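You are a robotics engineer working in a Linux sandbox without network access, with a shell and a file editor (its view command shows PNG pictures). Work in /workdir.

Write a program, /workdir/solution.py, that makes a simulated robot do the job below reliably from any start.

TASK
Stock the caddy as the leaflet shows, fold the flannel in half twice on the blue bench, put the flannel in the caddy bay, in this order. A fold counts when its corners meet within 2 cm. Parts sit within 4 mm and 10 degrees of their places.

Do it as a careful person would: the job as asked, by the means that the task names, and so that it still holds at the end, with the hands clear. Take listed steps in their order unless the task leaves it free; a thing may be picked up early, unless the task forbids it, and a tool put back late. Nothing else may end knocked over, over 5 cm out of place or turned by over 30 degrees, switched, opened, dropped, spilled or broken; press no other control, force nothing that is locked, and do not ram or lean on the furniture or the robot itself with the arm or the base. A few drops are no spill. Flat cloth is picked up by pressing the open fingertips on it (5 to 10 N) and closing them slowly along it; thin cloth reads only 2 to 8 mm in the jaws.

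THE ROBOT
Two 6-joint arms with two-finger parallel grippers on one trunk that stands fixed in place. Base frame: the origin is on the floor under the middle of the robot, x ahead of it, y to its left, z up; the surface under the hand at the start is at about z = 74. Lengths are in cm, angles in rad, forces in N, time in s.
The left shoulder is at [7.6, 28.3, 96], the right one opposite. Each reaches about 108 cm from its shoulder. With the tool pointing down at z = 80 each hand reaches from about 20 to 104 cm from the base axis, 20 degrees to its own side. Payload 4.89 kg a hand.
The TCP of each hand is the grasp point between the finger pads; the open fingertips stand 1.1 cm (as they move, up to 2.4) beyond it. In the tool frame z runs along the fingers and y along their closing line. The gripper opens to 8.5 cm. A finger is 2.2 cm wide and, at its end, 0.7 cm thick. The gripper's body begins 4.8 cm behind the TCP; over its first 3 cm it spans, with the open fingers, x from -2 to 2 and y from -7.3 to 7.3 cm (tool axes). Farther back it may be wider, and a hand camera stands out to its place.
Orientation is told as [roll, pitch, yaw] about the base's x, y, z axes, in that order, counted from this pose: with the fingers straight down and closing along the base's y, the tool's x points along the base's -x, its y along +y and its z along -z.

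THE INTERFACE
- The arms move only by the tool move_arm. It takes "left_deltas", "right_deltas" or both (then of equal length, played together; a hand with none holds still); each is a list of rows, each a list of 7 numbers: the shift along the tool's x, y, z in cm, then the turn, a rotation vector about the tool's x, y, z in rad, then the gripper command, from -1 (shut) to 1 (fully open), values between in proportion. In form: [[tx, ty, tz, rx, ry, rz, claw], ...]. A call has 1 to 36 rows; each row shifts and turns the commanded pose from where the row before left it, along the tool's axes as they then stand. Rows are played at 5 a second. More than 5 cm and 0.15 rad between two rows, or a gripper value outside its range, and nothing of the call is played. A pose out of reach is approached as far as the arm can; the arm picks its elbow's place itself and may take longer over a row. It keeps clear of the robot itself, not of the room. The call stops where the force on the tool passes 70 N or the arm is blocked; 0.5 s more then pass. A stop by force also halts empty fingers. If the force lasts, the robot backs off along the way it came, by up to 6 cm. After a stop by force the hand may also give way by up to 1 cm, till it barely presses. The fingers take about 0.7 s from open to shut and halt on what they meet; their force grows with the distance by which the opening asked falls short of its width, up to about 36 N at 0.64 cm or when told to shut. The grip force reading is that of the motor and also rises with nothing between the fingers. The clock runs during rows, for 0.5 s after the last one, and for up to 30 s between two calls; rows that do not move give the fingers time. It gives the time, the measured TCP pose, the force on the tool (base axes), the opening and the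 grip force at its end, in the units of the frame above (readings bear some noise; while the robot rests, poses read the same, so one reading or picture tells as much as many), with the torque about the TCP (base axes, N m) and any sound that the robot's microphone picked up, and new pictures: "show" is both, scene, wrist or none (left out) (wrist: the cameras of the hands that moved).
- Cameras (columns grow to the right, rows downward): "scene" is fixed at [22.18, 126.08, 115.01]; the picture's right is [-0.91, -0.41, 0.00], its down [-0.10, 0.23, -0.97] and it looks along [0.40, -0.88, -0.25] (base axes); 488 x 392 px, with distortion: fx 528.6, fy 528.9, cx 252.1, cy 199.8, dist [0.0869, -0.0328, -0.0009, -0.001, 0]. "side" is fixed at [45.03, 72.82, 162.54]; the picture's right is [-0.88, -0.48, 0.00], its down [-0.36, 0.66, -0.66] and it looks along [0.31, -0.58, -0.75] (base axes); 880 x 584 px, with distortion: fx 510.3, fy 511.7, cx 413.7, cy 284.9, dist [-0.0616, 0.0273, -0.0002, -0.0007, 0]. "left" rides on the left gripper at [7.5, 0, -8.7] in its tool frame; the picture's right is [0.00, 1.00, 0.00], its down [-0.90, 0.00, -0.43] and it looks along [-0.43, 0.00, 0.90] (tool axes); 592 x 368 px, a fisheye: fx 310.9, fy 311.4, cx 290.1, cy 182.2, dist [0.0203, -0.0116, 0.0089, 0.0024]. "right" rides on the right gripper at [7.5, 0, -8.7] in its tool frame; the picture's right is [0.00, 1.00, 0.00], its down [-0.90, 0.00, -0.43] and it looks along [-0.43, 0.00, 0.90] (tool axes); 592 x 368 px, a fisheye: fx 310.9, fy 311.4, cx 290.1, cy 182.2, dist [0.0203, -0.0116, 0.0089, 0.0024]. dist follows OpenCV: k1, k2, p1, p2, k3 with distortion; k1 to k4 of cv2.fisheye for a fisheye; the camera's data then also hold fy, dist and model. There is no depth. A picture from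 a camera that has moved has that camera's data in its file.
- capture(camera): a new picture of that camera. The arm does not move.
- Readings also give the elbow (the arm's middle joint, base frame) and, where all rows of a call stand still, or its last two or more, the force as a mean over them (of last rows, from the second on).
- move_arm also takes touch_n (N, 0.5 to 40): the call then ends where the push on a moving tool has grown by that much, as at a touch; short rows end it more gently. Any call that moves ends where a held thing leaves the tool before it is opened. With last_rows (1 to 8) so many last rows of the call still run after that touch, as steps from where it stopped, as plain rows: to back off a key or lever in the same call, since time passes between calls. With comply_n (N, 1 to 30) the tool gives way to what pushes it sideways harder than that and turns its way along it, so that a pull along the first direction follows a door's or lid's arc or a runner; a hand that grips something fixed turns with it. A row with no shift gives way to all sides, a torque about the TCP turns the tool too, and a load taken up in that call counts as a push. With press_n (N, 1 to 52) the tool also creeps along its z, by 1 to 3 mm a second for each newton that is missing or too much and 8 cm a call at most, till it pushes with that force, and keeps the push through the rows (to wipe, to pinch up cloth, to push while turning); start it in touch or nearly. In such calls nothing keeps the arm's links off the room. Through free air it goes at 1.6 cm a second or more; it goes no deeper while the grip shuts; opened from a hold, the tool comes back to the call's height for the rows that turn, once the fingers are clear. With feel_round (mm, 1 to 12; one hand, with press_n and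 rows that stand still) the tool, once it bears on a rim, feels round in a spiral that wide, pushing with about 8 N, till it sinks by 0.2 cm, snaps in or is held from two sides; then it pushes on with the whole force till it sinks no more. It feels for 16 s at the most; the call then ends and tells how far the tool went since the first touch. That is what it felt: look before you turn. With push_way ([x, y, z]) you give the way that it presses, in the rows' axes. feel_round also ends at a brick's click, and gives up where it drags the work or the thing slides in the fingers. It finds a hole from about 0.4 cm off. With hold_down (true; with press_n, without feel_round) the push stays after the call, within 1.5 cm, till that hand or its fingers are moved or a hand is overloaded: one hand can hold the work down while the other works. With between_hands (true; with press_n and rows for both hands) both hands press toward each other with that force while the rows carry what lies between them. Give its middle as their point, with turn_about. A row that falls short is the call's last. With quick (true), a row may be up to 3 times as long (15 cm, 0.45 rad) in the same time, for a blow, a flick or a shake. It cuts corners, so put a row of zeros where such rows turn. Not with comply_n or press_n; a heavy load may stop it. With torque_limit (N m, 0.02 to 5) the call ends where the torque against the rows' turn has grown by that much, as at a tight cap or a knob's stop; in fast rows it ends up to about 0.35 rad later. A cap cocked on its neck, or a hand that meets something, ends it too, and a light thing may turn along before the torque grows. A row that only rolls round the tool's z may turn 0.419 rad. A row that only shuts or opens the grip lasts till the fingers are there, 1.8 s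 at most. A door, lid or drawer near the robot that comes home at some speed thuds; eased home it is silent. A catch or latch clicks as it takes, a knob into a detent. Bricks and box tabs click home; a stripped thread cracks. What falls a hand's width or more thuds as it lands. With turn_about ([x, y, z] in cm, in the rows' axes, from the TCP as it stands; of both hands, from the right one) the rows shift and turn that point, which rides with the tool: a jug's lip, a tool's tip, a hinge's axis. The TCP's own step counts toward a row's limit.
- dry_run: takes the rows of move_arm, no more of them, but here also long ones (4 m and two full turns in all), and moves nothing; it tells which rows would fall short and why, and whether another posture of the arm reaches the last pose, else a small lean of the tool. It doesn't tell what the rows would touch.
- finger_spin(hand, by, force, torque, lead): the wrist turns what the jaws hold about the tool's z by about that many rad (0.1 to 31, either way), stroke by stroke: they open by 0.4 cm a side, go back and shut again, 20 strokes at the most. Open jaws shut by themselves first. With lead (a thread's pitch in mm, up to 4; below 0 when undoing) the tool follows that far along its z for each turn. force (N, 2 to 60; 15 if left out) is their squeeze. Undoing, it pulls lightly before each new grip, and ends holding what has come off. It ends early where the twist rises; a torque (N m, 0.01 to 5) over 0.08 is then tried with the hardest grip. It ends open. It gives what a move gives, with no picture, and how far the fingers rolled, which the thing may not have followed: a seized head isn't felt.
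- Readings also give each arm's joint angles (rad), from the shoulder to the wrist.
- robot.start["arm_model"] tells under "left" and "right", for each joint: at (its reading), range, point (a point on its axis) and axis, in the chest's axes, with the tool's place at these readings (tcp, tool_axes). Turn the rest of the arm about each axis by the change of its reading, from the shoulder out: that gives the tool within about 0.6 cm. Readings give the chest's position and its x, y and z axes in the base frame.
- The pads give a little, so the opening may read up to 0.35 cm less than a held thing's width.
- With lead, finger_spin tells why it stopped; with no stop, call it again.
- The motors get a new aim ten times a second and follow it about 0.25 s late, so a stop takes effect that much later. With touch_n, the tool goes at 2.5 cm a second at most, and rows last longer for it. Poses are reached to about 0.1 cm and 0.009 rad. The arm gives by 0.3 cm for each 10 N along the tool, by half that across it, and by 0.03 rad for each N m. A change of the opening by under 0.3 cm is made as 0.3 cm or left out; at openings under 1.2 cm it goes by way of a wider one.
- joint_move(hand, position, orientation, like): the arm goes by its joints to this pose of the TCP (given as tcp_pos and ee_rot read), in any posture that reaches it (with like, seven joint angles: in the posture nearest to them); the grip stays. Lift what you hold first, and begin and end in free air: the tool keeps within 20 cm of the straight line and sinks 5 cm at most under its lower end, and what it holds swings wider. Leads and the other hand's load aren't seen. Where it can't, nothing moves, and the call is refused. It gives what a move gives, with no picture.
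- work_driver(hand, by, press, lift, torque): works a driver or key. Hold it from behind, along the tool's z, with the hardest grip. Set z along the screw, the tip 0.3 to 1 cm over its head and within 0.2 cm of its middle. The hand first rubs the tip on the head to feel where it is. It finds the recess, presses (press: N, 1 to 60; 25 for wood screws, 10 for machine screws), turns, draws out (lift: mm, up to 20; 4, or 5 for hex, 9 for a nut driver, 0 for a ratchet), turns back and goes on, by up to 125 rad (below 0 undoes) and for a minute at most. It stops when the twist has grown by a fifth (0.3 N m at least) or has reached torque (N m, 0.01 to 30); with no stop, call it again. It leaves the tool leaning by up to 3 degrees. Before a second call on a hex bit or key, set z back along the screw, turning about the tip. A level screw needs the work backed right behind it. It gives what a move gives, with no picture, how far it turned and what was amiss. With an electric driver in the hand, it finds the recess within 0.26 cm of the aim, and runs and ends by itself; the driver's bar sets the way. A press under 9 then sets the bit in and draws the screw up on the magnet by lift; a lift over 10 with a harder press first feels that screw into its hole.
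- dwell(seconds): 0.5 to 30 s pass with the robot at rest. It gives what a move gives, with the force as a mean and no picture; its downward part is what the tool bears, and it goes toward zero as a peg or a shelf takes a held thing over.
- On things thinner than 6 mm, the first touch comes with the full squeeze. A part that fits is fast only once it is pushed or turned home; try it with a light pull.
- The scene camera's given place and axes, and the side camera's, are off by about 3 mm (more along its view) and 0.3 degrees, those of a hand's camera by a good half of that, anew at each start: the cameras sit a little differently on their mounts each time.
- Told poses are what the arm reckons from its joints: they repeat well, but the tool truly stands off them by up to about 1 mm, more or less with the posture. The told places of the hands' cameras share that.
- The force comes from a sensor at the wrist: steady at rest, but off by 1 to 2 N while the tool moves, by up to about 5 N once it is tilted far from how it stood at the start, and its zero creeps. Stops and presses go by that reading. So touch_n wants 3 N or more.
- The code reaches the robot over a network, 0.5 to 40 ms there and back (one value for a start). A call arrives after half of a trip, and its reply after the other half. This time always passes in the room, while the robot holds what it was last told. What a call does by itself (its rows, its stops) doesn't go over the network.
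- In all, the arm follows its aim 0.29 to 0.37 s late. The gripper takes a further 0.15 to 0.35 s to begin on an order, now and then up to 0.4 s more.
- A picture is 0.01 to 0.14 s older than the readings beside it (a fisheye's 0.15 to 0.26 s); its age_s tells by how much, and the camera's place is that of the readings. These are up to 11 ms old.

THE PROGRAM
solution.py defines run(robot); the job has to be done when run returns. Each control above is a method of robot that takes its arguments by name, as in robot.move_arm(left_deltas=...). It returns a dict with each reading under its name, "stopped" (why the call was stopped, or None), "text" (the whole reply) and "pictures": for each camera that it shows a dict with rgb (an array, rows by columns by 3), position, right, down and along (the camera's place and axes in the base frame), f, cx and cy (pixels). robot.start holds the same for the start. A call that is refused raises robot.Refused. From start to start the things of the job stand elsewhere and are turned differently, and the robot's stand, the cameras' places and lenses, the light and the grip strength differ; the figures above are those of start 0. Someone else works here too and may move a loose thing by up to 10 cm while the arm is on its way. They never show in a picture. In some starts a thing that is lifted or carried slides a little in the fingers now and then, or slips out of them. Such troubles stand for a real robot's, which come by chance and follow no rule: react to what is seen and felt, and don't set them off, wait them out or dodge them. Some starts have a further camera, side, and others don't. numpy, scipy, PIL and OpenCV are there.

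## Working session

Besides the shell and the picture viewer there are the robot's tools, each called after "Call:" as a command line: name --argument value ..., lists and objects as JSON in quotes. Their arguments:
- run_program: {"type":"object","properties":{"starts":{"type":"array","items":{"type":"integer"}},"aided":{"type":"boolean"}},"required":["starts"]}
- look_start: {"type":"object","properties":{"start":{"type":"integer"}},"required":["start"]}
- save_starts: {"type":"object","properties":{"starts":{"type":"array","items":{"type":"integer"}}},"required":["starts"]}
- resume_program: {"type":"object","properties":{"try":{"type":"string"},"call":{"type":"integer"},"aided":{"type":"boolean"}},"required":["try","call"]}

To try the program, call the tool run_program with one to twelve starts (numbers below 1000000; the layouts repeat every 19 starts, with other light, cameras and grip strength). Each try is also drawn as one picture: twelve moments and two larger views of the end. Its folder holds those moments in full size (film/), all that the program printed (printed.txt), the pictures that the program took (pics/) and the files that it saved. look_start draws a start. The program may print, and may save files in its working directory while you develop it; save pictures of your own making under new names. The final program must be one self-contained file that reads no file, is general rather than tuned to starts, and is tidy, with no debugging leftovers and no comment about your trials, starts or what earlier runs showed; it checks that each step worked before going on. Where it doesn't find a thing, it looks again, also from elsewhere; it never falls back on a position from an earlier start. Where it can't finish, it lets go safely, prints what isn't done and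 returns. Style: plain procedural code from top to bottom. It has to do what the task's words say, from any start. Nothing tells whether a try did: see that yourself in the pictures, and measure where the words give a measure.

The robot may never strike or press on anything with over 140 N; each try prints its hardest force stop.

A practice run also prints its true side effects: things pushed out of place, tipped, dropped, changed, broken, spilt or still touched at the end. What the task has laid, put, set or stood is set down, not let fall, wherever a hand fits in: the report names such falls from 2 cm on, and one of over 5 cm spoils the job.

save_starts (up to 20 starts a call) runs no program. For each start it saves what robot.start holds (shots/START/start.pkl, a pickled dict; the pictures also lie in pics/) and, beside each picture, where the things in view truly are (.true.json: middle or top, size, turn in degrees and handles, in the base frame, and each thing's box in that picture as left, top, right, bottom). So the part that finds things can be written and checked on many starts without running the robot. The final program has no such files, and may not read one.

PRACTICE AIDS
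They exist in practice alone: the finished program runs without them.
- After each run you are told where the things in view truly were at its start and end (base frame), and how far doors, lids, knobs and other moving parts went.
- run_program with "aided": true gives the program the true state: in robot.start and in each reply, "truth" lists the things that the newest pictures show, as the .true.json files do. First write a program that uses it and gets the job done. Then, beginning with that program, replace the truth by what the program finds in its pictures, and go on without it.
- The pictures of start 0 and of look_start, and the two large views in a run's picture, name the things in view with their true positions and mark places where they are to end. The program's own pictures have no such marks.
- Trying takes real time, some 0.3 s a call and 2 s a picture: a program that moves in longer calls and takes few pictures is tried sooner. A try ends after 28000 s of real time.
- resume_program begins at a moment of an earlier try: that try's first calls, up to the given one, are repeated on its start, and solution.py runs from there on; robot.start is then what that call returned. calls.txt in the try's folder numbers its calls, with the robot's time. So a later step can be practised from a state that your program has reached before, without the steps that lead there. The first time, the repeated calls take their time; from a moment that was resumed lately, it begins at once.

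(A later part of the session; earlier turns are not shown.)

```bash
cd /workdir; cat src/e_flannel.py src/f_handle.py
```

```text
# ---------------------------------------------------------------- seeing the flannel

SHORT_SIDE, LONG_SIDE = 29.1, 33.1
STRIDE = 0.1
INSET = 4.0


def flannel_mask(view):
    """The flannel's pixels beside the caddy and the block, whose wood looks like the flannel's sheen."""
    warm = view["colour"][..., 0] - view["colour"][..., 2]
    level = np.maximum(cv2.dilate(warm, disc(4)), 0.5 * np.exp(view["light"]))
    solid = (warm > 0.45 * level) | (view["red"] - view["blue"] > 0.9)
    orange = cv2.morphologyEx(coloured(view, "flannel").astype(np.uint8), cv2.MORPH_OPEN, disc(2)) > 0
    block = clouds_of("block", state["block"]["middle"], state["block"]["axes"])
    wood = hull_mask(view, caddy_clouds() + block, 2) | ((view["red"] < 0.45) & (view["light"] > 0.1))
    pale = cv2.morphologyEx(((view["red"] > 0.46) & (view["blue"] < -0.25) & ~wood).astype(np.uint8), cv2.MORPH_OPEN, disc(2))
    labels, count = ndimage.label(solid & (cv2.dilate(pale | orange, disc(5)) > 0) & view["seen"] & ~wood)
    votes = np.bincount(labels[orange & (view["red"] > 0.62)], minlength=count + 1) * (np.arange(count + 1) > 0)
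    return ndimage.binary_fill_holes(labels == votes.argmax()) & (votes.max() > 60)


def flannel_outline(views):
    """Evenly spaced points round the flannel, anticlockwise, and whether bare bench is seen beside each."""
    masks = [flannel_mask(view) for view in views]
    spots = np.vstack([on_level(view, np.argwhere(mask)[::9, ::-1], BENCH_Z) for view, mask in zip(views, masks)])
    if len(spots) < 30:
        raise Trouble("the flannel is not in sight")
    origin = np.median(spots, 0) - [35.0, 35.0, -0.1]
    cells = origin + STRIDE * np.stack([*np.mgrid[:700, :700], np.zeros((700, 700))], -1)
    cloth, bare = False, False
    for view, mask in zip(views, masks):
        pixels = project(view, cells)
        share = sample(cv2.GaussianBlur(mask.astype(np.float32), (0, 0), 0.7), pixels)
        blue = cv2.dilate(((view["red"] - view["blue"] < 0.25) & (view["light"] > -0.9) & view["seen"]).astype(np.uint8), disc(3))
        clear = cv2.erode(view["seen"].astype(np.uint8), disc(4), borderValue=0)
        cloth, bare = cloth | (share > 0.5), bare | ((share <= 0.5) & (sample(blue & clear, pixels) > 0.5))
    sheet = largest((cv2.morphologyEx(cloth.astype(np.uint8), cv2.MORPH_CLOSE, disc(10)) > 0) & ~bare).astype(np.uint8)
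    if sheet.sum() * STRIDE ** 2 < 10:
        raise Trouble("the flannel is not in sight")
    border = max(cv2.findContours(sheet, cv2.RETR_EXTERNAL, cv2.CHAIN_APPROX_NONE)[0], key=len)[:, 0]
    if cv2.contourArea(border, True) > 0:
        border = border[::-1]
    real = sample(cv2.dilate(bare.astype(np.uint8), disc(2)), border)
    points = origin[:2] + STRIDE * ndimage.gaussian_filter1d(border[:, ::-1].astype(float), 1.5, axis=0, mode="wrap")
    run = np.r_[0, np.cumsum(np.linalg.norm(np.diff(points, axis=0), axis=1))]
    even = np.arange(0, run[-1], STRIDE)
    return np.stack([np.interp(even, run, axis) for axis in points.T], 1), np.interp(even, run, real) > 0.99


def fit_line(points):
    """A point on the line, its direction from the first point to the last, and the scatter about it."""
    middle = points.mean(0)
    _, sizes, directions = np.linalg.svd(points - middle, full_matrices=False)
    return middle, directions[0] * np.sign(directions[0] @ (points[-1] - points[0])), sizes[1] / math.sqrt(len(points))


def straight_run(points, real, index, way, skip):
    """The line that the outline follows from `skip` points past the index on, and for how long."""
    cells = (index + way * np.arange(skip, 300)) % len(points)
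    line, length = fit_line(points[cells[:20]]), 20
    for end in range(25, len(cells), 5):
        longer = fit_line(points[cells[:end]])
        stray = abs((points[cells[end]] - longer[0]) @ across(longer[1]))
        if longer[2] > 0.06 + 0.0012 * end or stray > 0.25 + 0.003 * end or not real[cells[end]]:
            break
        line, length = longer if end <= 70 else line, end
    return (*line, (skip + length) * STRIDE, real[cells[:20]].mean())


def corner_at(points, real, index, skip):
    """The corner that two straight runs make round this point, or None."""
    first, out, rough, length, seen = straight_run(points, real, index, 1, skip)
    second, home, other_rough, other_length, other_seen = straight_run(points, real, index, -1, skip)
    angle = wrap(bearing(home) - bearing(out))
    if not 0.6 < angle < 2.3 or min(seen, other_seen) < 0.7 or not real[index]:
        return None
    apex = first + out * np.linalg.solve(np.array([out, -home]).T, second - first)[0]
    inward = unit(out + home)
    blunt = ((points[(index + np.arange(-20, 21)) % len(points)] - apex) @ inward).min()
    score = (0.1 * min(length, 8) + 0.1 * min(other_length, 8) - 2.0 * abs(angle - math.pi / 2)
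             - 0.6 * abs(blunt - 0.25) - 3.0 * (rough + other_rough) - 0.01 * (skip - 8))
    return {"apex": apex, "tip": apex + (blunt - 0.2) * inward, "inward": inward, "arms": (out, home),
            "lengths": (length, other_length), "angle": angle, "blunt": blunt, "score": score}


def find_corners(points, real):
    """Places where the outline looks like a corner of the sheet, the likeliest first."""
    back, ahead = points - np.roll(points, 25, 0), np.roll(points, -25, 0) - points
    turn = wrap(np.arctan2(ahead[:, 1], ahead[:, 0]) - np.arctan2(back[:, 1], back[:, 0]))
    corners = []
    for index in np.nonzero((turn == ndimage.maximum_filter1d(turn, 41, mode="wrap")) & (turn > 0.7))[0]:
        fits = [corner for corner in (corner_at(points, real, index, skip) for skip in (8, 22)) if corner]
        corners += sorted(fits, key=lambda corner: -corner["score"])[:1]
    return sorted(corners, key=lambda corner: -corner["score"])


def inward_ways(points):
    """The way into the cloth at each point of the outline."""
    along = np.roll(points, -10, 0) - np.roll(points, 10, 0)
    return along[:, ::-1] * [-1, 1] / (np.linalg.norm(along, axis=1, keepdims=True) + 1e-9)


def find_edges(points, real):
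    """Edges of the sheet that the outline follows from a corner on.

    Each has a spot (xy, way inward) beside the corner and one as far along as it shows, and how far these are from the corners.
    """
    inward = inward_ways(points)
    corners = [corner for corner in find_corners(points, real) if corner["score"] > -0.4 and abs(corner["angle"] - math.pi / 2) < 0.4]
    edges = []
    for corner, index in ((corner, index) for corner in corners for index in (0, 1)):
        arm = corner["arms"][index]
        normal = across(arm) * (1 - 2 * index)
        run, off = (points - corner["apex"]) @ arm, (points - corner["apex"]) @ normal
        follows = real & (np.abs(off) < 0.7 + 0.08 * run) & (inward @ normal > 0.85) & (run < LONG_SIDE + 1)
        steady = ndimage.uniform_filter1d(follows.astype(float), 25, mode="wrap") > 0.9
        if not (steady & (np.abs(run - INSET) < 1.0)).any():
            continue
        covered = np.histogram(run[follows], np.arange(0.0, LONG_SIDE + 2))[0] > 4
        shown = max((np.arange(1, len(covered) + 1) * covered)[np.cumsum(covered) > 0.75 * np.arange(len(covered))], default=0)
        gaps = [(other, other["apex"] - corner["apex"]) for other in corners]
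        ends = [other for other, gap in gaps if SHORT_SIDE - 2.5 < np.linalg.norm(gap) < min(LONG_SIDE + 1, shown + INSET)
                and min(unit(gap) @ arm, -unit(gap) @ other["arms"][1 - index]) > 0.97]
        aims = [corner["apex"] + INSET * arm, corner["apex"] + min(shown - 1.3, max(SHORT_SIDE - INSET, shown - INSET + 0.5)) * arm]
        if ends:
            aims[1] = ends[0]["apex"] + INSET * ends[0]["arms"][1 - index]
        picks = [np.argmin(np.linalg.norm(points - aim, axis=1) + 100 * ~steady) for aim in aims]
        insets = [np.linalg.norm(points[pick] - end["apex"]) for pick, end in zip(picks, [corner] + ends)]
        whole = len(insets) == 2 and max(insets) < INSET + 1.5
        edges.append({"spots": [(points[pick], unit(inward[pick] + normal)) for pick in picks], "insets": insets, "whole": whole,
                      "span": np.linalg.norm(points[picks[0]] - points[picks[1]]),
                      "score": min(end["score"] for end in [corner] + (ends[:1] if whole else []))})
    return edges


def note_room(views):
    """Maps the things on the bench other than the flannel."""
    cloth = np.any([to_map(view, flannel_mask(view)) > 0.5 for view in views], 0)
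    free = bare_bench(views) | (cv2.dilate(cloth.astype(np.uint8), disc(2)) > 0)
    sightings = np.sum([to_map(view, cv2.erode(view["seen"].astype(np.uint8), disc(3), borderValue=0)) > 0.5 for view in views], 0)
    state["free"] = free | (state.get("free", sightings == 0) & (sightings < 2))
    note_things(state["free"])


def find_flannel():
    views = survey()
    note_room(views)
    state["flannel"] = flannel_outline(views)[0].mean(0)


def find_front():
    """Looks down on the bench's near edge. Keeps a point on it and the angle from there onto the bench."""
    x = MAP_XY[state["top"]][:, 0].min() + 4.0
    travel({hand: route(hand, *camera_pose([x, 16.0 * SIDE[hand], BENCH_Z + 36.0], 0.0, -0.25 * AHEAD), BENCH_Z + 16, OPEN) for hand in HANDS},
           step=4.8, rest=2)
    points = np.zeros((0, 2))
    for view in map(look, HANDS):
        blue, other = (to_map(view, mask) > 0.5 for mask in (view["bench"], view["seen"] & ~view["bench"] & ~flannel_mask(view)))
        step = blue[4:] & blue[2:-2] & other[1:-3] & other[:-4] & (np.abs(state["inside"][2:-2]) < 2.5)
        points = np.vstack([points, MAP_XY[2:-2][step] - CELL / 2 * AHEAD])
    points = points[(np.abs(points[:, 1]) < 40) & (points[:, 0] < x + 1)]
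    if len(points) < 80:
        raise Trouble("the bench's near edge is not in sight")
    offset, slope = least_squares(lambda line: line[0] + line[1] * points[:, 1] - points[:, 0], [np.median(points[:, 0]), 0.0],
                                  loss="cauchy", f_scale=0.2).x
    state["front"] = offset * AHEAD, -math.atan(slope)
    log("front", len(points), state["front"])  #DEV


def overhang(xy):
    """How far this place is beyond the bench's near edge."""
    point, angle = state["front"]
    return (point - xy) @ heading(angle)


def watching_pose(hand, xy, distance):
    """A pose that has this place in the middle of the picture's free part."""
    for lean in np.arange(0.0, 1.0, 0.05):
        axes = tool_axes(0.0, lean * outward(hand, xy))
        position = at_height(xy, BENCH_Z) - distance * axes @ unit([-0.3, 0.0, 1.0]) - axes @ CAMERA_AT
        if spare_reach(hand, position, axes) > 1.5:
            return position, axes
    raise Trouble("a place on the bench is out of reach")


def overview():
    """The flannel's outline as both hands see it from above."""
    for _ in range(3):
        xy = state["flannel"]
        goals = {hand: watching_pose(hand, [xy[0], np.clip(xy[1] + 11 * SIDE[hand], *sorted((-10 * SIDE[hand], 50 * SIDE[hand])))], 45.0)
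                 for hand in HANDS}
        travel({hand: [(*goals[hand], OPEN)] for hand in HANDS}, step=4.8, rest=2)
        views = [look(hand) for hand in HANDS]
        try:
            points, real = flannel_outline(views)
        except Trouble:
            views = survey()
            points, real = flannel_outline(views)
        state["flannel"] = (points.min(0) + points.max(0)) / 2
        if np.linalg.norm(state["flannel"] - xy) < 7:
            break
    note_room(views)
    ft("overview")  #DEV
    return points, real
# ---------------------------------------------------------------- handling the flannel

TIP = 2.4
NIP = 3.6
LIP = 0.75
LAYER = 0.11


def tip_of(hand):
    return place_of(hand) + TIP * axes_of(hand)[:, 2]


def holds(hand):
    return state["asked"][hand] == 0 and opening(hand) > 0.045


def standing(xy, height, yaw, lean):
    axes = tool_axes(yaw, lean)
    return at_height(xy, BENCH_Z + height) - TIP * axes[:, 2], axes


def tip_pose(hand, xy, height, yaw, tilt):
    """The pose that has the fingertips there, tilted as asked, and leaning outward no more than the arm needs; or None."""
    away = outward(hand, xy)
    plane = bearing(away) + 0.17 * SIDE[hand]
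    yaw = min(max(yaw, plane - 2.55, -3.0), plane + 2.55, 3.0)
    for lean in np.arange(0.0, 1.4, 0.03):
        if lean and np.linalg.norm(tilt + lean * away) > max(min(0.62 + 0.03 * height, 1.1), np.linalg.norm(tilt)):
            break
        pose = standing(xy, height, yaw, tilt + lean * away)
        if spare_reach(hand, *pose) > 1.5:
            return pose
    return None


def tip_poses(points, slack=20):
    """Poses for (xy, height, yaw, tilt) of one hand or both.

    Two hands lean apart as far as they must to keep clear. What is out of reach is drawn nearer as a whole, by `slack` at most.
    """
    middle = np.mean([point[0][:2] for point in points.values()], 0)
    for short in range(slack + 1):
        for apart in np.arange(0.0, 0.65, 0.05):
            poses = {hand: tip_pose(hand, xy[:2] - short * unit(middle), height, yaw, tilt + apart * unit(middle - xy[:2]))
                     for hand, (xy, height, yaw, tilt) in points.items()}
            if not all(poses.values()):
                break
            if len(poses) == 1 or gap_between(*(arm_balls(hand, *pose) for hand, pose in poses.items())) > 1.5:
                if short: log("SHORT", short, points)  #DEV
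                return poses
    raise Trouble("the hands cannot reach that far")


def guide(ways, **options):
    """Takes the fingertips through lists of (xy, height over the bench, yaw, tilt)."""
    stages = [tip_poses(dict(zip(ways, points))) for points in zip(*ways.values())]
    return travel({hand: [stage[hand] for stage in stages] for hand in ways}, **options)


def carry(ways, step=2.5, rest=1):
    """Guides the fingertips, and checks that the flannel came along."""
    arrived = guide(ways, step=step, rest=rest)
    if not all(holds(hand) for hand in ways):
        raise Trouble("the flannel slipped out of the fingers")
    if not arrived:
        raise Trouble("an arm was stopped while it carried the flannel")


def pinch_choices(hand, xy, inward, yaw_wish, turns):
    """(cost, pose) for the ways to stand both fingertips round this place, closing along `inward` but for a turn."""
    choices = []
    for turn in turns:
        for flip in (-math.pi / 2, math.pi / 2):
            yaw = wrap(bearing(inward) + flip + turn)
            for lean in np.arange(-0.56, 0.57, 0.07):
                position, axes = standing(xy, 0.0, yaw, lean * heading(yaw) + LAYER / NIP * inward)
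                if abs(yaw) < 2.9 and abs(yaw - yaw_wish) < 3.7 and spare_reach(hand, position + 3 * UP, axes) > 0.7:
                    choices.append((abs(turn) + abs(lean) + 2 * lean ** 2 + 0.1 * abs(yaw - yaw_wish), (position, axes)))
    return sorted(choices, key=lambda choice: choice[0])


def plan_pinch(spots, yaw_wishes, turns):
    """The cheapest way to pinch the flannel's edge at (xy, way inward) with one hand or both, as (cost, poses).

    One fingertip comes down on the bench just outside the edge, the other on the cloth.
    """
    tips = np.array([xy - LIP * inward for xy, inward in spots.values()])
    room = np.minimum(map_value(state["room"], tips), 3.0 * map_value(state["inside"], tips))
    crowding = 0.4 * np.maximum(5.0 - room, 0).sum() if room.min() > 1.2 else math.inf
    choices = {hand: pinch_choices(hand, xy + (NIP / 2 - LIP) * inward, inward, yaw_wishes[hand], turns)[:40]
               for hand, (xy, inward) in spots.items()}
    if len(spots) == 1:
        return next(((cost + crowding, {hand: pose}) for hand in spots for cost, pose in choices[hand]), (math.inf, None))
    left, right = ([(cost, pose, arm_balls(hand, *pose)) for cost, pose in choices[hand]] for hand in HANDS)
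    for first, second in sorted(((first, second) for first in left for second in right), key=lambda pair: pair[0][0] + pair[1][0]):
        if gap_between(first[2], second[2]) > 1.5:
            return first[0] + second[0] + crowding, {"left": first[1], "right": second[1]}
    return math.inf, None


def pinch(poses, width, press):
    """Presses the open fingertips on the cloth and closes them slowly. Gives the hands that caught none of it."""
    for hand, (position, axes) in poses.items():
        move(hand, position - 0.6 * UP, axes, step=0.3, touch_n=3.0)
    hs = {h: round(place_of(h)[2] - poses[h][0][2], 2) for h in poses}  #DEV
    widths = [width, width, *np.arange(width, 0.8, -0.35), 0.0, 0.0]
    play({hand: [(*state["pose"][hand], opened) for opened in widths] for hand in poses}, press_n=press)
    for h in poses: log("PINCH", h, tip_of(h)[:2], width, "h", hs[h], "w", opening(h), state["reply"][h + "_grip_force"], "ypl", np.r_[yaw_and_lean(axes_of(h))])  #DEV
    return [hand for hand in poses if not holds(hand)]


def come_over(poses, width, height):
    """Brings the open hands, each from its own side, to `height` above these poses."""
    aside = 7.0 * (len(poses) - 1) * np.array([0, 1, 0])
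    first = tip_poses({hand: (position + TIP * axes[:, 2] + SIDE[hand] * aside, height + 7.0, *yaw_and_lean(axes))
                       for hand, (position, axes) in poses.items()})
    if not travel({hand: [(*first[hand], width), (position + height * UP, axes)] for hand, (position, axes) in poses.items()}, step=3.5, rest=2):
        raise Trouble("an arm was stopped on its way to the flannel")


def edge_shift(hand, xy, inward):
    """Looks how far inward of this place the flannel's edge really is."""
    points, real = flannel_outline([look(hand)])
    depth, aside = (points - xy) @ inward, (points - xy) @ across(inward)
    near = real & (np.abs(depth) < 2.0) & (np.abs(aside) < 1.2)
    if near.sum() < 8:
        raise Trouble("the flannel is not where it was")
    log("edge shift", hand, depth[near].min().round(2), np.median(depth[near]).round(2))  #DEV
    return np.percentile(depth[near], 20)


def take(spots, poses, nip=NIP, press=7.0):
    """Pinches the flannel's edge with each of these hands, a second time harder where the first catches nothing."""
    if poses is None:
        raise Trouble("the flannel is out of reach")
    state.update({("inward", hand): bearing(inward) for hand, (_, inward) in spots.items()})
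    come_over(poses, nip, 6.5)
    poses = {hand: (position + at_height(edge_shift(hand, *spots[hand]) * spots[hand][1], 0.0), axes) for hand, (position, axes) in poses.items()}
    travel({hand: [(position + 2.5 * UP,)] for hand, (position, _) in poses.items()}, step=1.5)
    missed = pinch(poses, nip, press)
    if missed:
        travel({hand: [(place_of(hand) + 1.5 * UP,), (None, None, nip + 1.0)] for hand in missed}, step=1.5, rest=2)
        missed = pinch({hand: poses[hand] for hand in missed}, nip + 1.0, press + 3.0)
    if missed:
        raise Trouble("the fingers did not catch the flannel")


def withdraw(*hands):
    """Draws the fingers back along their length, then up and apart."""
    travel({hand: [(place_of(hand) - 3.0 * axes_of(hand)[:, 2] + UP,)] for hand in hands}, step=1.8)
    aside = 6.0 * (len(hands) - 1)
    guide({hand: [(tip_of(hand)[:2] + aside * SIDE[hand] * LEFT, 13.0, yaw_of(hand), 0.0)] for hand in hands}, step=2.5)


def release(*hands):
    travel({hand: [(None, None, 1.4), (place_of(hand) + 0.4 * UP, None, 2.8)] for hand in hands}, rest=3)
    withdraw(*hands)


def strip(way, runs, half_widths):
    """Points that cover a shape which lies along `way` and has these half widths."""
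    return np.array([run * way + side * across(way) for run in np.linspace(runs[0], runs[-1], 2 + int((runs[-1] - runs[0]) / 2))
                     for side in np.linspace(-1, 1, 11) * np.interp(run, runs, half_widths)])


def hold_of(hands, xy, angle):
    """How the hands hold an edge whose middle is at xy and whose cloth lies toward `angle`: (offset aside, yaw against it)."""
    return {hand: ((tip_of(hand)[:2] - xy) @ across(heading(angle)), yaw_of(hand) - angle) for hand in hands}


def held_at(hold, xy, height, angle, tilt):
    """Where the fingertips are with the held edge's middle at xy, the cloth toward `angle` and the tips tilted that way."""
    return {hand: (xy + aside * across(heading(angle)), height, angle + yaw, tilt * heading(angle)) for hand, (aside, yaw) in hold.items()}


def strain(hold, stages):
    """How far the hands must lean from the tilt asked, and how near they come to things, at the worst of these stages."""
    worst = 0.0
    for stage in stages:
        points = held_at(hold, *stage)
        try:
            poses = tip_poses(points, slack=0)
        except Trouble:
            return math.inf
        for hand, pose in poses.items():
            lean = np.linalg.norm(yaw_and_lean(pose[1])[1] - points[hand][3])
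            worst = max(worst, lean / (1.0 + 0.1 * stage[1]) + 0.5 * overlap(arm_balls(hand, *pose), 3.0))
    return worst


def swing(hold, stages, **options):
    """Carries the held edge through stages of (xy of its middle, height, angle of the way into the cloth, tilt)."""
    points = [held_at(hold, *stage) for stage in stages]
    carry({hand: [point[hand] for point in points] for hand in hold}, **options)
    state.update({("inward", hand): stages[-1][2] for hand in hold})


def hang(hold, start, angle, goal, new_angle, height):
    """Peels the flannel off the bench by the held edge until it hangs free, turns it and brings it to `goal`."""
    toward = unit(state["flannel"] - start)
    peeled = start + 6.6 * toward
    stages = [(start + 1.5 * toward, 5.0, angle, 0.0), (peeled, 22.0, angle, 0.0)]
    stages += [(peeled + share * (goal - peeled), height + 2.0, angle + share * (new_angle - angle), 0.0) for share in (0.25, 0.5, 0.75, 1.0)]
    swing(hold, stages + [(goal, height, new_angle, 0.0)], rest=4)
    ft("hang", True)  #DEV


def best_place(options, shape, stages, margin):
    """Where to lay down what hangs from the hands: near the bench's middle, `margin` clear of things and within easy reach.

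    The options are (merit, hold, angle now, angle in which the cloth is to trail), the shape is a strip's runs, half widths and
    offset to the first hand's side, and the stages are (run, height, tilt). Gives the hands' end and the best option.
    """
    places = MAP_XY[::4, ::4].reshape(-1, 2)
    places = places[map_value(state["inside"], places, -9.0) > 0]
    home = state["front"][0] + 15.0 * AHEAD
    plans = [(-math.inf, None, None)]
    for option in options:
        merit, hold, _, angle = option
        way = heading(angle)
        footprint = strip(way, *shape[:2]) + shape[2] * np.sign(next(iter(hold.values()))[0]) * across(way)
        room = map_value(state["room"], places[:, None] + footprint, 9.0).min(1)
        inside = map_value(state["inside"], places[:, None] + footprint, -9.0).min(1)
        scores = merit + np.minimum(room, margin) + 2 * np.minimum(inside, 2.0) - 0.1 * np.linalg.norm(places + footprint.mean(0) - home, axis=1)
        for _ in range(25):
            score, end = scores.max(), places[scores.argmax()]
            if score < max(plan[0] for plan in plans):
                break
            plans.append((score - 4.0 * strain(hold, [(end + run * way, height, angle, tilt) for run, height, tilt in stages]), end, option))
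            plans[-1] += (room[scores.argmax()], inside[scores.argmax()], (score - plans[-1][0]) / 4)  #DEV
            scores[np.linalg.norm(places - end, axis=1) < 3.0] = -math.inf
    plan = max(plans, key=lambda plan: plan[0])
    if plan[1] is None:
        raise Trouble("there is no place in reach to lay the flannel")
    log("place", plan[1], "angle %.2f room %.1f inside %.1f strain %.2f" % (plan[2][3], *plan[3:]), len(plans)); plan = plan[:3]  #DEV
    return plan[1:]


def lay_down(start, options, shape, margin, tilt):
    """Hangs the flannel from the hands and drags it down onto the bench at the best place. Gives the way that it trails."""
    free = shape[0][-1]
    stages = [(free + 5.5, free + 5.0, 0.0), (0.55 * free + 4.0, 0.55 * free, tilt / 3), (3.0, 2.2, tilt), (0.0, 1.2, tilt)]
    end, (_, hold, angle, new_angle) = best_place(options, shape, stages, margin)
    way = heading(new_angle)
    hang(hold, start, angle, end + stages[0][0] * way, new_angle, free + 3.0)
    state["flannel"] = end + free / 2 * way
    swing(hold, [(end + run * way, height, new_angle, tilt) for run, height, tilt in stages[1:]], step=0.8 + free / 22)
    return way
```

```bash
cd /workdir; cat src/g_spread.py src/i_main.py; cat dev/m4.py cl.sh b.sh
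```

```text
# ---------------------------------------------------------------- spreading the flannel

def plan_pair(pair):
    """The cheapest way for both hands to take these two spots and then stand side by side, as (cost, spots, poses)."""
    options = [(math.inf, None, None)]
    for first, second in (pair, pair[::-1]):
        turn = wrap(bearing(first[0] - second[0]) - math.pi / 2)
        if abs(turn) < 1.8:
            spots = {"left": first, "right": second}
            cost, poses = plan_pinch(spots, {hand: turn - SIDE[hand] * math.pi / 2 for hand in HANDS}, (0.0, -0.35, 0.35))
            options.append((cost + 0.3 * abs(turn), spots, poses))
    return min(options, key=lambda option: option[0])


def lay_out(shape, tilt, one_edge):
    """Lays the flannel that both hands hold so that it trails away from the robot. Gives the way that it trails.

    Hands that hold `one_edge` each turn their bit of it square to the line between them.
    """
    gap = (tip_of("left") - tip_of("right"))[:2]
    middle, angle = tip_of("right")[:2] + gap / 2, bearing(-across(gap))
    hold = {hand: (aside, yaw - one_edge * wrap(state["inward", hand] - angle, math.pi))
            for hand, (aside, yaw) in hold_of(HANDS, middle, angle).items()}
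    options = [(-2.5 * abs(slant), hold, angle, state["front"][1] + slant) for slant in (0.0, -0.25, 0.25, -0.5, 0.5)]
    way = lay_down(middle, options, shape, 5.0, tilt)
    state.update(creases=[tip_of(hand)[:2] for hand in HANDS], creases_up=False)
    rel("laid", HANDS)  #DEV
    return way


def turns_over(left, right, inward):
    """Whether the cloth that lies this way from the hands' places comes to lie upside down when it is laid out."""
    return across(left - right) @ inward > 0


def lay_sheet(offset=0.0):
    """Lays out the flannel that hangs by one edge, with its middle `offset` toward the left hand, and lets go.

    The pinches leave creases. Where the sheet is turned over these stand up, and the fingers stroke them out as they leave.
    """
    turned_over = turns_over(tip_of("left")[:2], tip_of("right")[:2], heading(state["inward", "left"]))
    way = lay_out(((-4.0, LONG_SIDE - 2.0), (LONG_SIDE / 2,) * 2, offset), 0.5, True)
    state["creases_up"] = turned_over
    log("TURNED", turned_over)  #DEV
    if turned_over:
        travel({hand: [(None, None, 1.4), (None, None, 3.0)] for hand in HANDS}, rest=2)
        [look(h) for h in HANDS]; rel("loosed", HANDS)  #DEV
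        guide({hand: [(tip_of(hand)[:2] - run * way, height, yaw_of(hand), tilt * way)
                      for run, height, tilt in ((0.0, 0.9, 0.0), (1.5, 0.6, -0.1), (6.5, 0.6, -0.1))] for hand in HANDS}, step=0.6)
        [look(h) for h in HANDS]; rel("swept", HANDS)  #DEV
        withdraw(*HANDS)
    else:
        release(*HANDS)


def draw_out(hand):
    """Drags the flannel that one hand holds down toward that hand's side. Gives the way that it trails."""
    start, angle = tip_of(hand)[:2], state["inward", hand]
    hold = hold_of([hand], start, angle)
    twist = hold[hand][1]
    options = [(slant, hold, angle, wrap(math.pi + SIDE[hand] * slant + twist) - twist) for slant in (1.6, 1.3, 1.0, 0.7)]
    return lay_down(start, options, ((0.0, 24.0, 38.5), (3.0, 9.0, 5.0), 0.0), 4.0, 0.2)


def plan_single(hands, points, real, aims):
    """The best pinch on the outline near one of the (aim, merit) and clear of all corners, as (spots, poses)."""
    inward, tips = inward_ways(points), [corner["tip"] for corner in find_corners(points, real)] + [np.zeros(2)]
    usable = ndimage.minimum_filter1d(real, 21, mode="wrap") & (np.linalg.norm(points[:, None] - tips, axis=-1).min(1) > INSET)
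    worth = np.max([merit - 0.5 * np.linalg.norm(points - aim, axis=1) for aim, merit in aims], 0)
    options = [(-math.inf, None, None)]
    for index in sorted(np.nonzero(usable)[0][::10], key=lambda index: -worth[index]):
        for hand in hands if worth[index] > max(option[0] for option in options) else ():
            spots = {hand: (points[index], inward[index])}
            cost, poses = plan_pinch(spots, {hand: 0.0}, (0.0, -0.3, 0.3, -0.6, 0.6))
            options.append((worth[index] - cost - 0.02 * abs(points[index][1] - 30 * SIDE[hand]), spots, poses))
    return max(options, key=lambda option: option[0])[1:]


def beside_corners(points, real, near=None):
    """(aim, merit) on the edges that leave the outline's corners, the farther from the tip the better."""
    return [(corner["apex"] + np.clip(length - 2.0, INSET, 8.0) * arm, corner["score"] + 0.15 * min(length, 10.0))
            for corner in find_corners(points, real) if near is None or np.linalg.norm(corner["tip"] - near) < 4.0
            for arm, length in zip(corner["arms"], corner["lengths"])]


def open_out(points, real):
    """Draws the flannel out long, takes its far end with the other hand and lays it down with one fold, so that edges show."""
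    spots, poses = plan_single(HANDS, points, real, beside_corners(points, real) + [(points[points[:, 0].argmin()], -2.0)])
    for least in (33.0, 30.0, 25.0):
        if spots is None:
            raise Trouble("no edge of the flannel is in reach")
        hand, = spots
        park(OTHER[hand])
        take(spots, poses)
        way, held = draw_out(hand), tip_of(hand)[:2]
        travel({OTHER[hand]: [(*watching_pose(OTHER[hand], held + 30.0 * way, 32.0), OPEN)]}, step=4.8, rest=2)
        points, real = flannel_outline([look(OTHER[hand])])
        farthest = points[((points - held) @ way).argmax()]
        spots, poses = plan_single([OTHER[hand]], points, real, beside_corners(points, real, farthest) + [(farthest, -2.0)])
        log("KITE", round(np.linalg.norm(farthest - held), 1), farthest, spots); ft("kite")  #DEV
        if spots and np.linalg.norm(farthest - held) > least and gap_between(
                arm_balls(hand, *state["pose"][hand]), arm_balls(OTHER[hand], *poses[OTHER[hand]])) > 3.0:
            take(spots, poses)
            lay_out(((-2.0, 4.0, 26.0), (21.0, 20.0, 6.0), 0.0), 0.05, False)
            release(*HANDS)
            return
        release(hand)


def was_held(edge):
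    """Whether this is the line by which the flannel was last laid out."""
    if "creases" not in state:
        return False
    first, second = state["creases"]
    return all(abs((xy - first) @ across(unit(second - first))) < 4.0 for xy, _ in edge["spots"])


def choose_edge(points, real):
    """The edge that is most worth taking with both hands, with its spots and poses, or None."""
    options = []
    for edge in sorted(find_edges(points, real), key=lambda edge: -edge["span"])[:8]:
        if edge["span"] > 10.0 and not was_held(edge):
            cost, spots, poses = plan_pair(edge["spots"])
            log("edge", [spot[0] for spot in edge["spots"]], round(edge["span"], 1), edge["whole"], round(edge["score"], 1), round(cost, 1))  #DEV
            if poses:
                merit = min(edge["span"], 21.0) + 8.0 * edge["whole"] + 3.0 * edge["score"]
                merit += 3.0 * turns_over(spots["left"][0], *spots["right"])
                options.append((merit - 2.0 * cost, edge, spots, poses))
    return max(options, key=lambda option: option[0])[1:] if options else None


def spread(points, real, afresh):
    """One step toward a flat sheet: lays the flannel out by the best edge that shows, else or `afresh` by two far ends."""
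    choice = None if afresh else choose_edge(points, real)
    log("SPREAD", choice and (round(choice[0]["span"], 1), choice[0]["whole"], np.round(choice[0]["insets"], 1)))  #DEV
    if choice is None:
        open_out(points, real)
        return
    edge, spots, poses = choice
    take(spots, poses)
    beyond = 0.0 if edge["whole"] else (SHORT_SIDE + LONG_SIDE) / 4 - INSET - edge["span"] / 2
    lay_sheet(beyond if spots["right"] is edge["spots"][0] else -beyond)


def lower_flannel():
    """After a mishap: lays down what the hands still hold, and takes them up."""
    holding = [hand for hand in HANDS if holds(hand)]
    empty = [hand for hand in HANDS if hand not in holding]
    if empty:
        travel({hand: [(None, None, max(state["asked"][hand], 3.0))] for hand in empty}, rest=2)
        travel({hand: [(place_of(hand) - 4.0 * axes_of(hand)[:, 2] + 4.0 * UP,)] for hand in empty}, step=2.0)
        park(*empty)
    try:
        if len(holding) == 2:
            lay_sheet()
        elif holding:
            draw_out(*holding)
            release(*holding)
    except Trouble:
        travel({hand: [(at_height(place_of(hand), BENCH_Z + 6.0),)] for hand in holding}, step=2.0, touch_n=8.0)
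        release(*holding)


# ---------------------------------------------------------------- the job

def overhangs(box):
    return all(OVERHANG - 0.9 < overhang(corner_of(box, signs)) < OVERHANG + 0.8 for signs in CORNERS[:2])


def fold_step(points, box, job):
    """Does the next step with a flannel that lies flat or neatly folded. Tells whether there was one."""
    if job["rough"] is None:
        job["rough"] = [(way, corner_toward(points, box, way)[2]) for way in CORNERS @ frame(box[2])]
        job["rough"] = [(way, blunt) for way, blunt in job["rough"] if blunt > ROUGH]
        if any(blunt > 3.0 for _, blunt in job["rough"]):
            return False
    if job["rough"]:
        for way, blunt in job["rough"]:
            sweep_corner(*corner_toward(points, box, way)[:2], blunt)
        job["rough"] = []
        return True
    if job["ways"] is None:
        job["ways"], job["blunts"] = plan_folds(points, box)
        if job["blunts"][0] > TUCKED + 0.3 * job["attempt"]:
            job["stale"] = 9
            return False
    ways, folds = np.array([heading(facing(box, way)[2]) for way in job["ways"]]), job["folds"]
    if folds == 2:
        box = facing(box, ways.sum(0) @ frame(-0.75 * math.pi))
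        if abs(box[2] - state["front"][1] - math.pi / 4) < 0.3 and abs(overhang(corner_of(box, CORNERS[0])) - CORNER_OVERHANG) < 0.8:
            job["fallen"] = True
            put_in_bay(points, box)
            centre_in_bay()
            job["folds"] = 3
            return True
        turn = berth_corner(box)
    elif overhangs(facing(box, ways[folds])):
        flip(points, facing(box, ways[folds]), [hand for hand in HANDS if folds == 0 or SIDE[hand] * ways[0] @ LEFT > 0])
        turned_up = [(ways[0] + ways[1], 1), (ways[0] - ways[1], 2)] if folds == 0 else [(ways[0] + ways[1], 3)]
        job.update(folds=folds + 1, rough=[(way, job["blunts"][layer]) for way, layer in turned_up if job["blunts"][layer] > ROUGH])
        return True
    else:
        turn = berth_side(facing(box, ways[folds]), folds)
    job["ways"] = ways @ frame(turn or 0.0)
    return turn is not None


def fold_and_stow():
    """Looks at the flannel, does the next step that its state calls for, and so on until it lies folded in the bay."""
    job = {"folds": 0, "ways": None, "rough": None, "fallen": False, "widest": 0.0, "stale": 0, "attempt": 0}
    job.update(state.get("job", {}))  #DEV
    mishaps = 0
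    for _ in range(state.get("rounds", 60)):
        try:
            if job["fallen"]:
                fetch_back()
            job["fallen"] = True
            points, real = overview()
            job["fallen"] = False
            state["job"] = job; keep("round")  #DEV
            share = cv2.contourArea(points.astype(np.float32)) / (SHORT_SIDE * LONG_SIDE)
            log("ROUND", _, "folds", job["folds"], "share", round(share, 2), "stale", job["stale"])  #DEV
            box = neat_box(points, job["folds"], 1.3)
            if box is None or not fold_step(points, box, job):
                stale = 0 if share > job["widest"] + 0.06 and job["stale"] < 9 else job["stale"] + 1
                afresh = job["folds"] > 0 or share < 0.35 or stale > 1
                job.update(widest=0.0 if afresh else max(job["widest"], share), stale=0 if afresh else stale,
                           attempt=job["attempt"] + (job["ways"] is not None), folds=0, ways=None, rough=None)
                spread(points, real, afresh)
            if job["folds"] == 3:
                return
        except Trouble as trouble:
            log("TROUBLE", trouble); ft("trouble", True)  #DEV
            lower_flannel()
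            mishaps += 1
            if mishaps > 20:
                raise
    raise Trouble("the flannel is not folded")


def run(robot):
    begin(robot)
    undone = ["stock the caddy", "fold the flannel and put it in the bay"]
    try:
        stock_caddy()
        undone.pop(0)
        home = state["block"]
        undone.append("put the daubers' block back")
        clear_block()
        find_flannel()
        find_front()
        fold_and_stow()
        undone.pop(0)
        shift_block(home["middle"][:2], home["yaw"])
    except (Trouble, robot.Refused) as trouble:
        print(f"Stopped: {trouble}. Not done: {'; '.join(undone)}.")
        log("GAVEUP", trouble)  #DEV
    park(*HANDS)
    ft("END", True)  #DEV
import traceback
real_run = run
def run(robot):
    state["rounds"] = 28
    try:
        real_run(robot)
    except Exception:
        log("CRASH", traceback.format_exc())
#!/bin/bash
python3 an3.py $1 "${2:-FT (overview|ironed|END|inbay)|BOX|TROUBLE|END|CRASH|IRON|flip|SPREAD|GAVEUP}" | sed -E "s/ \{'(left|right)': \([0-9.-]+\).*//; s/'//g; s/ragged/r/; s/overview/ov/; s/np\.//g" | cut -c1-130
#!/bin/bash
cd /workdir; cat "$@" > dev/_x.py; python3 build.py dev/_x.py
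```

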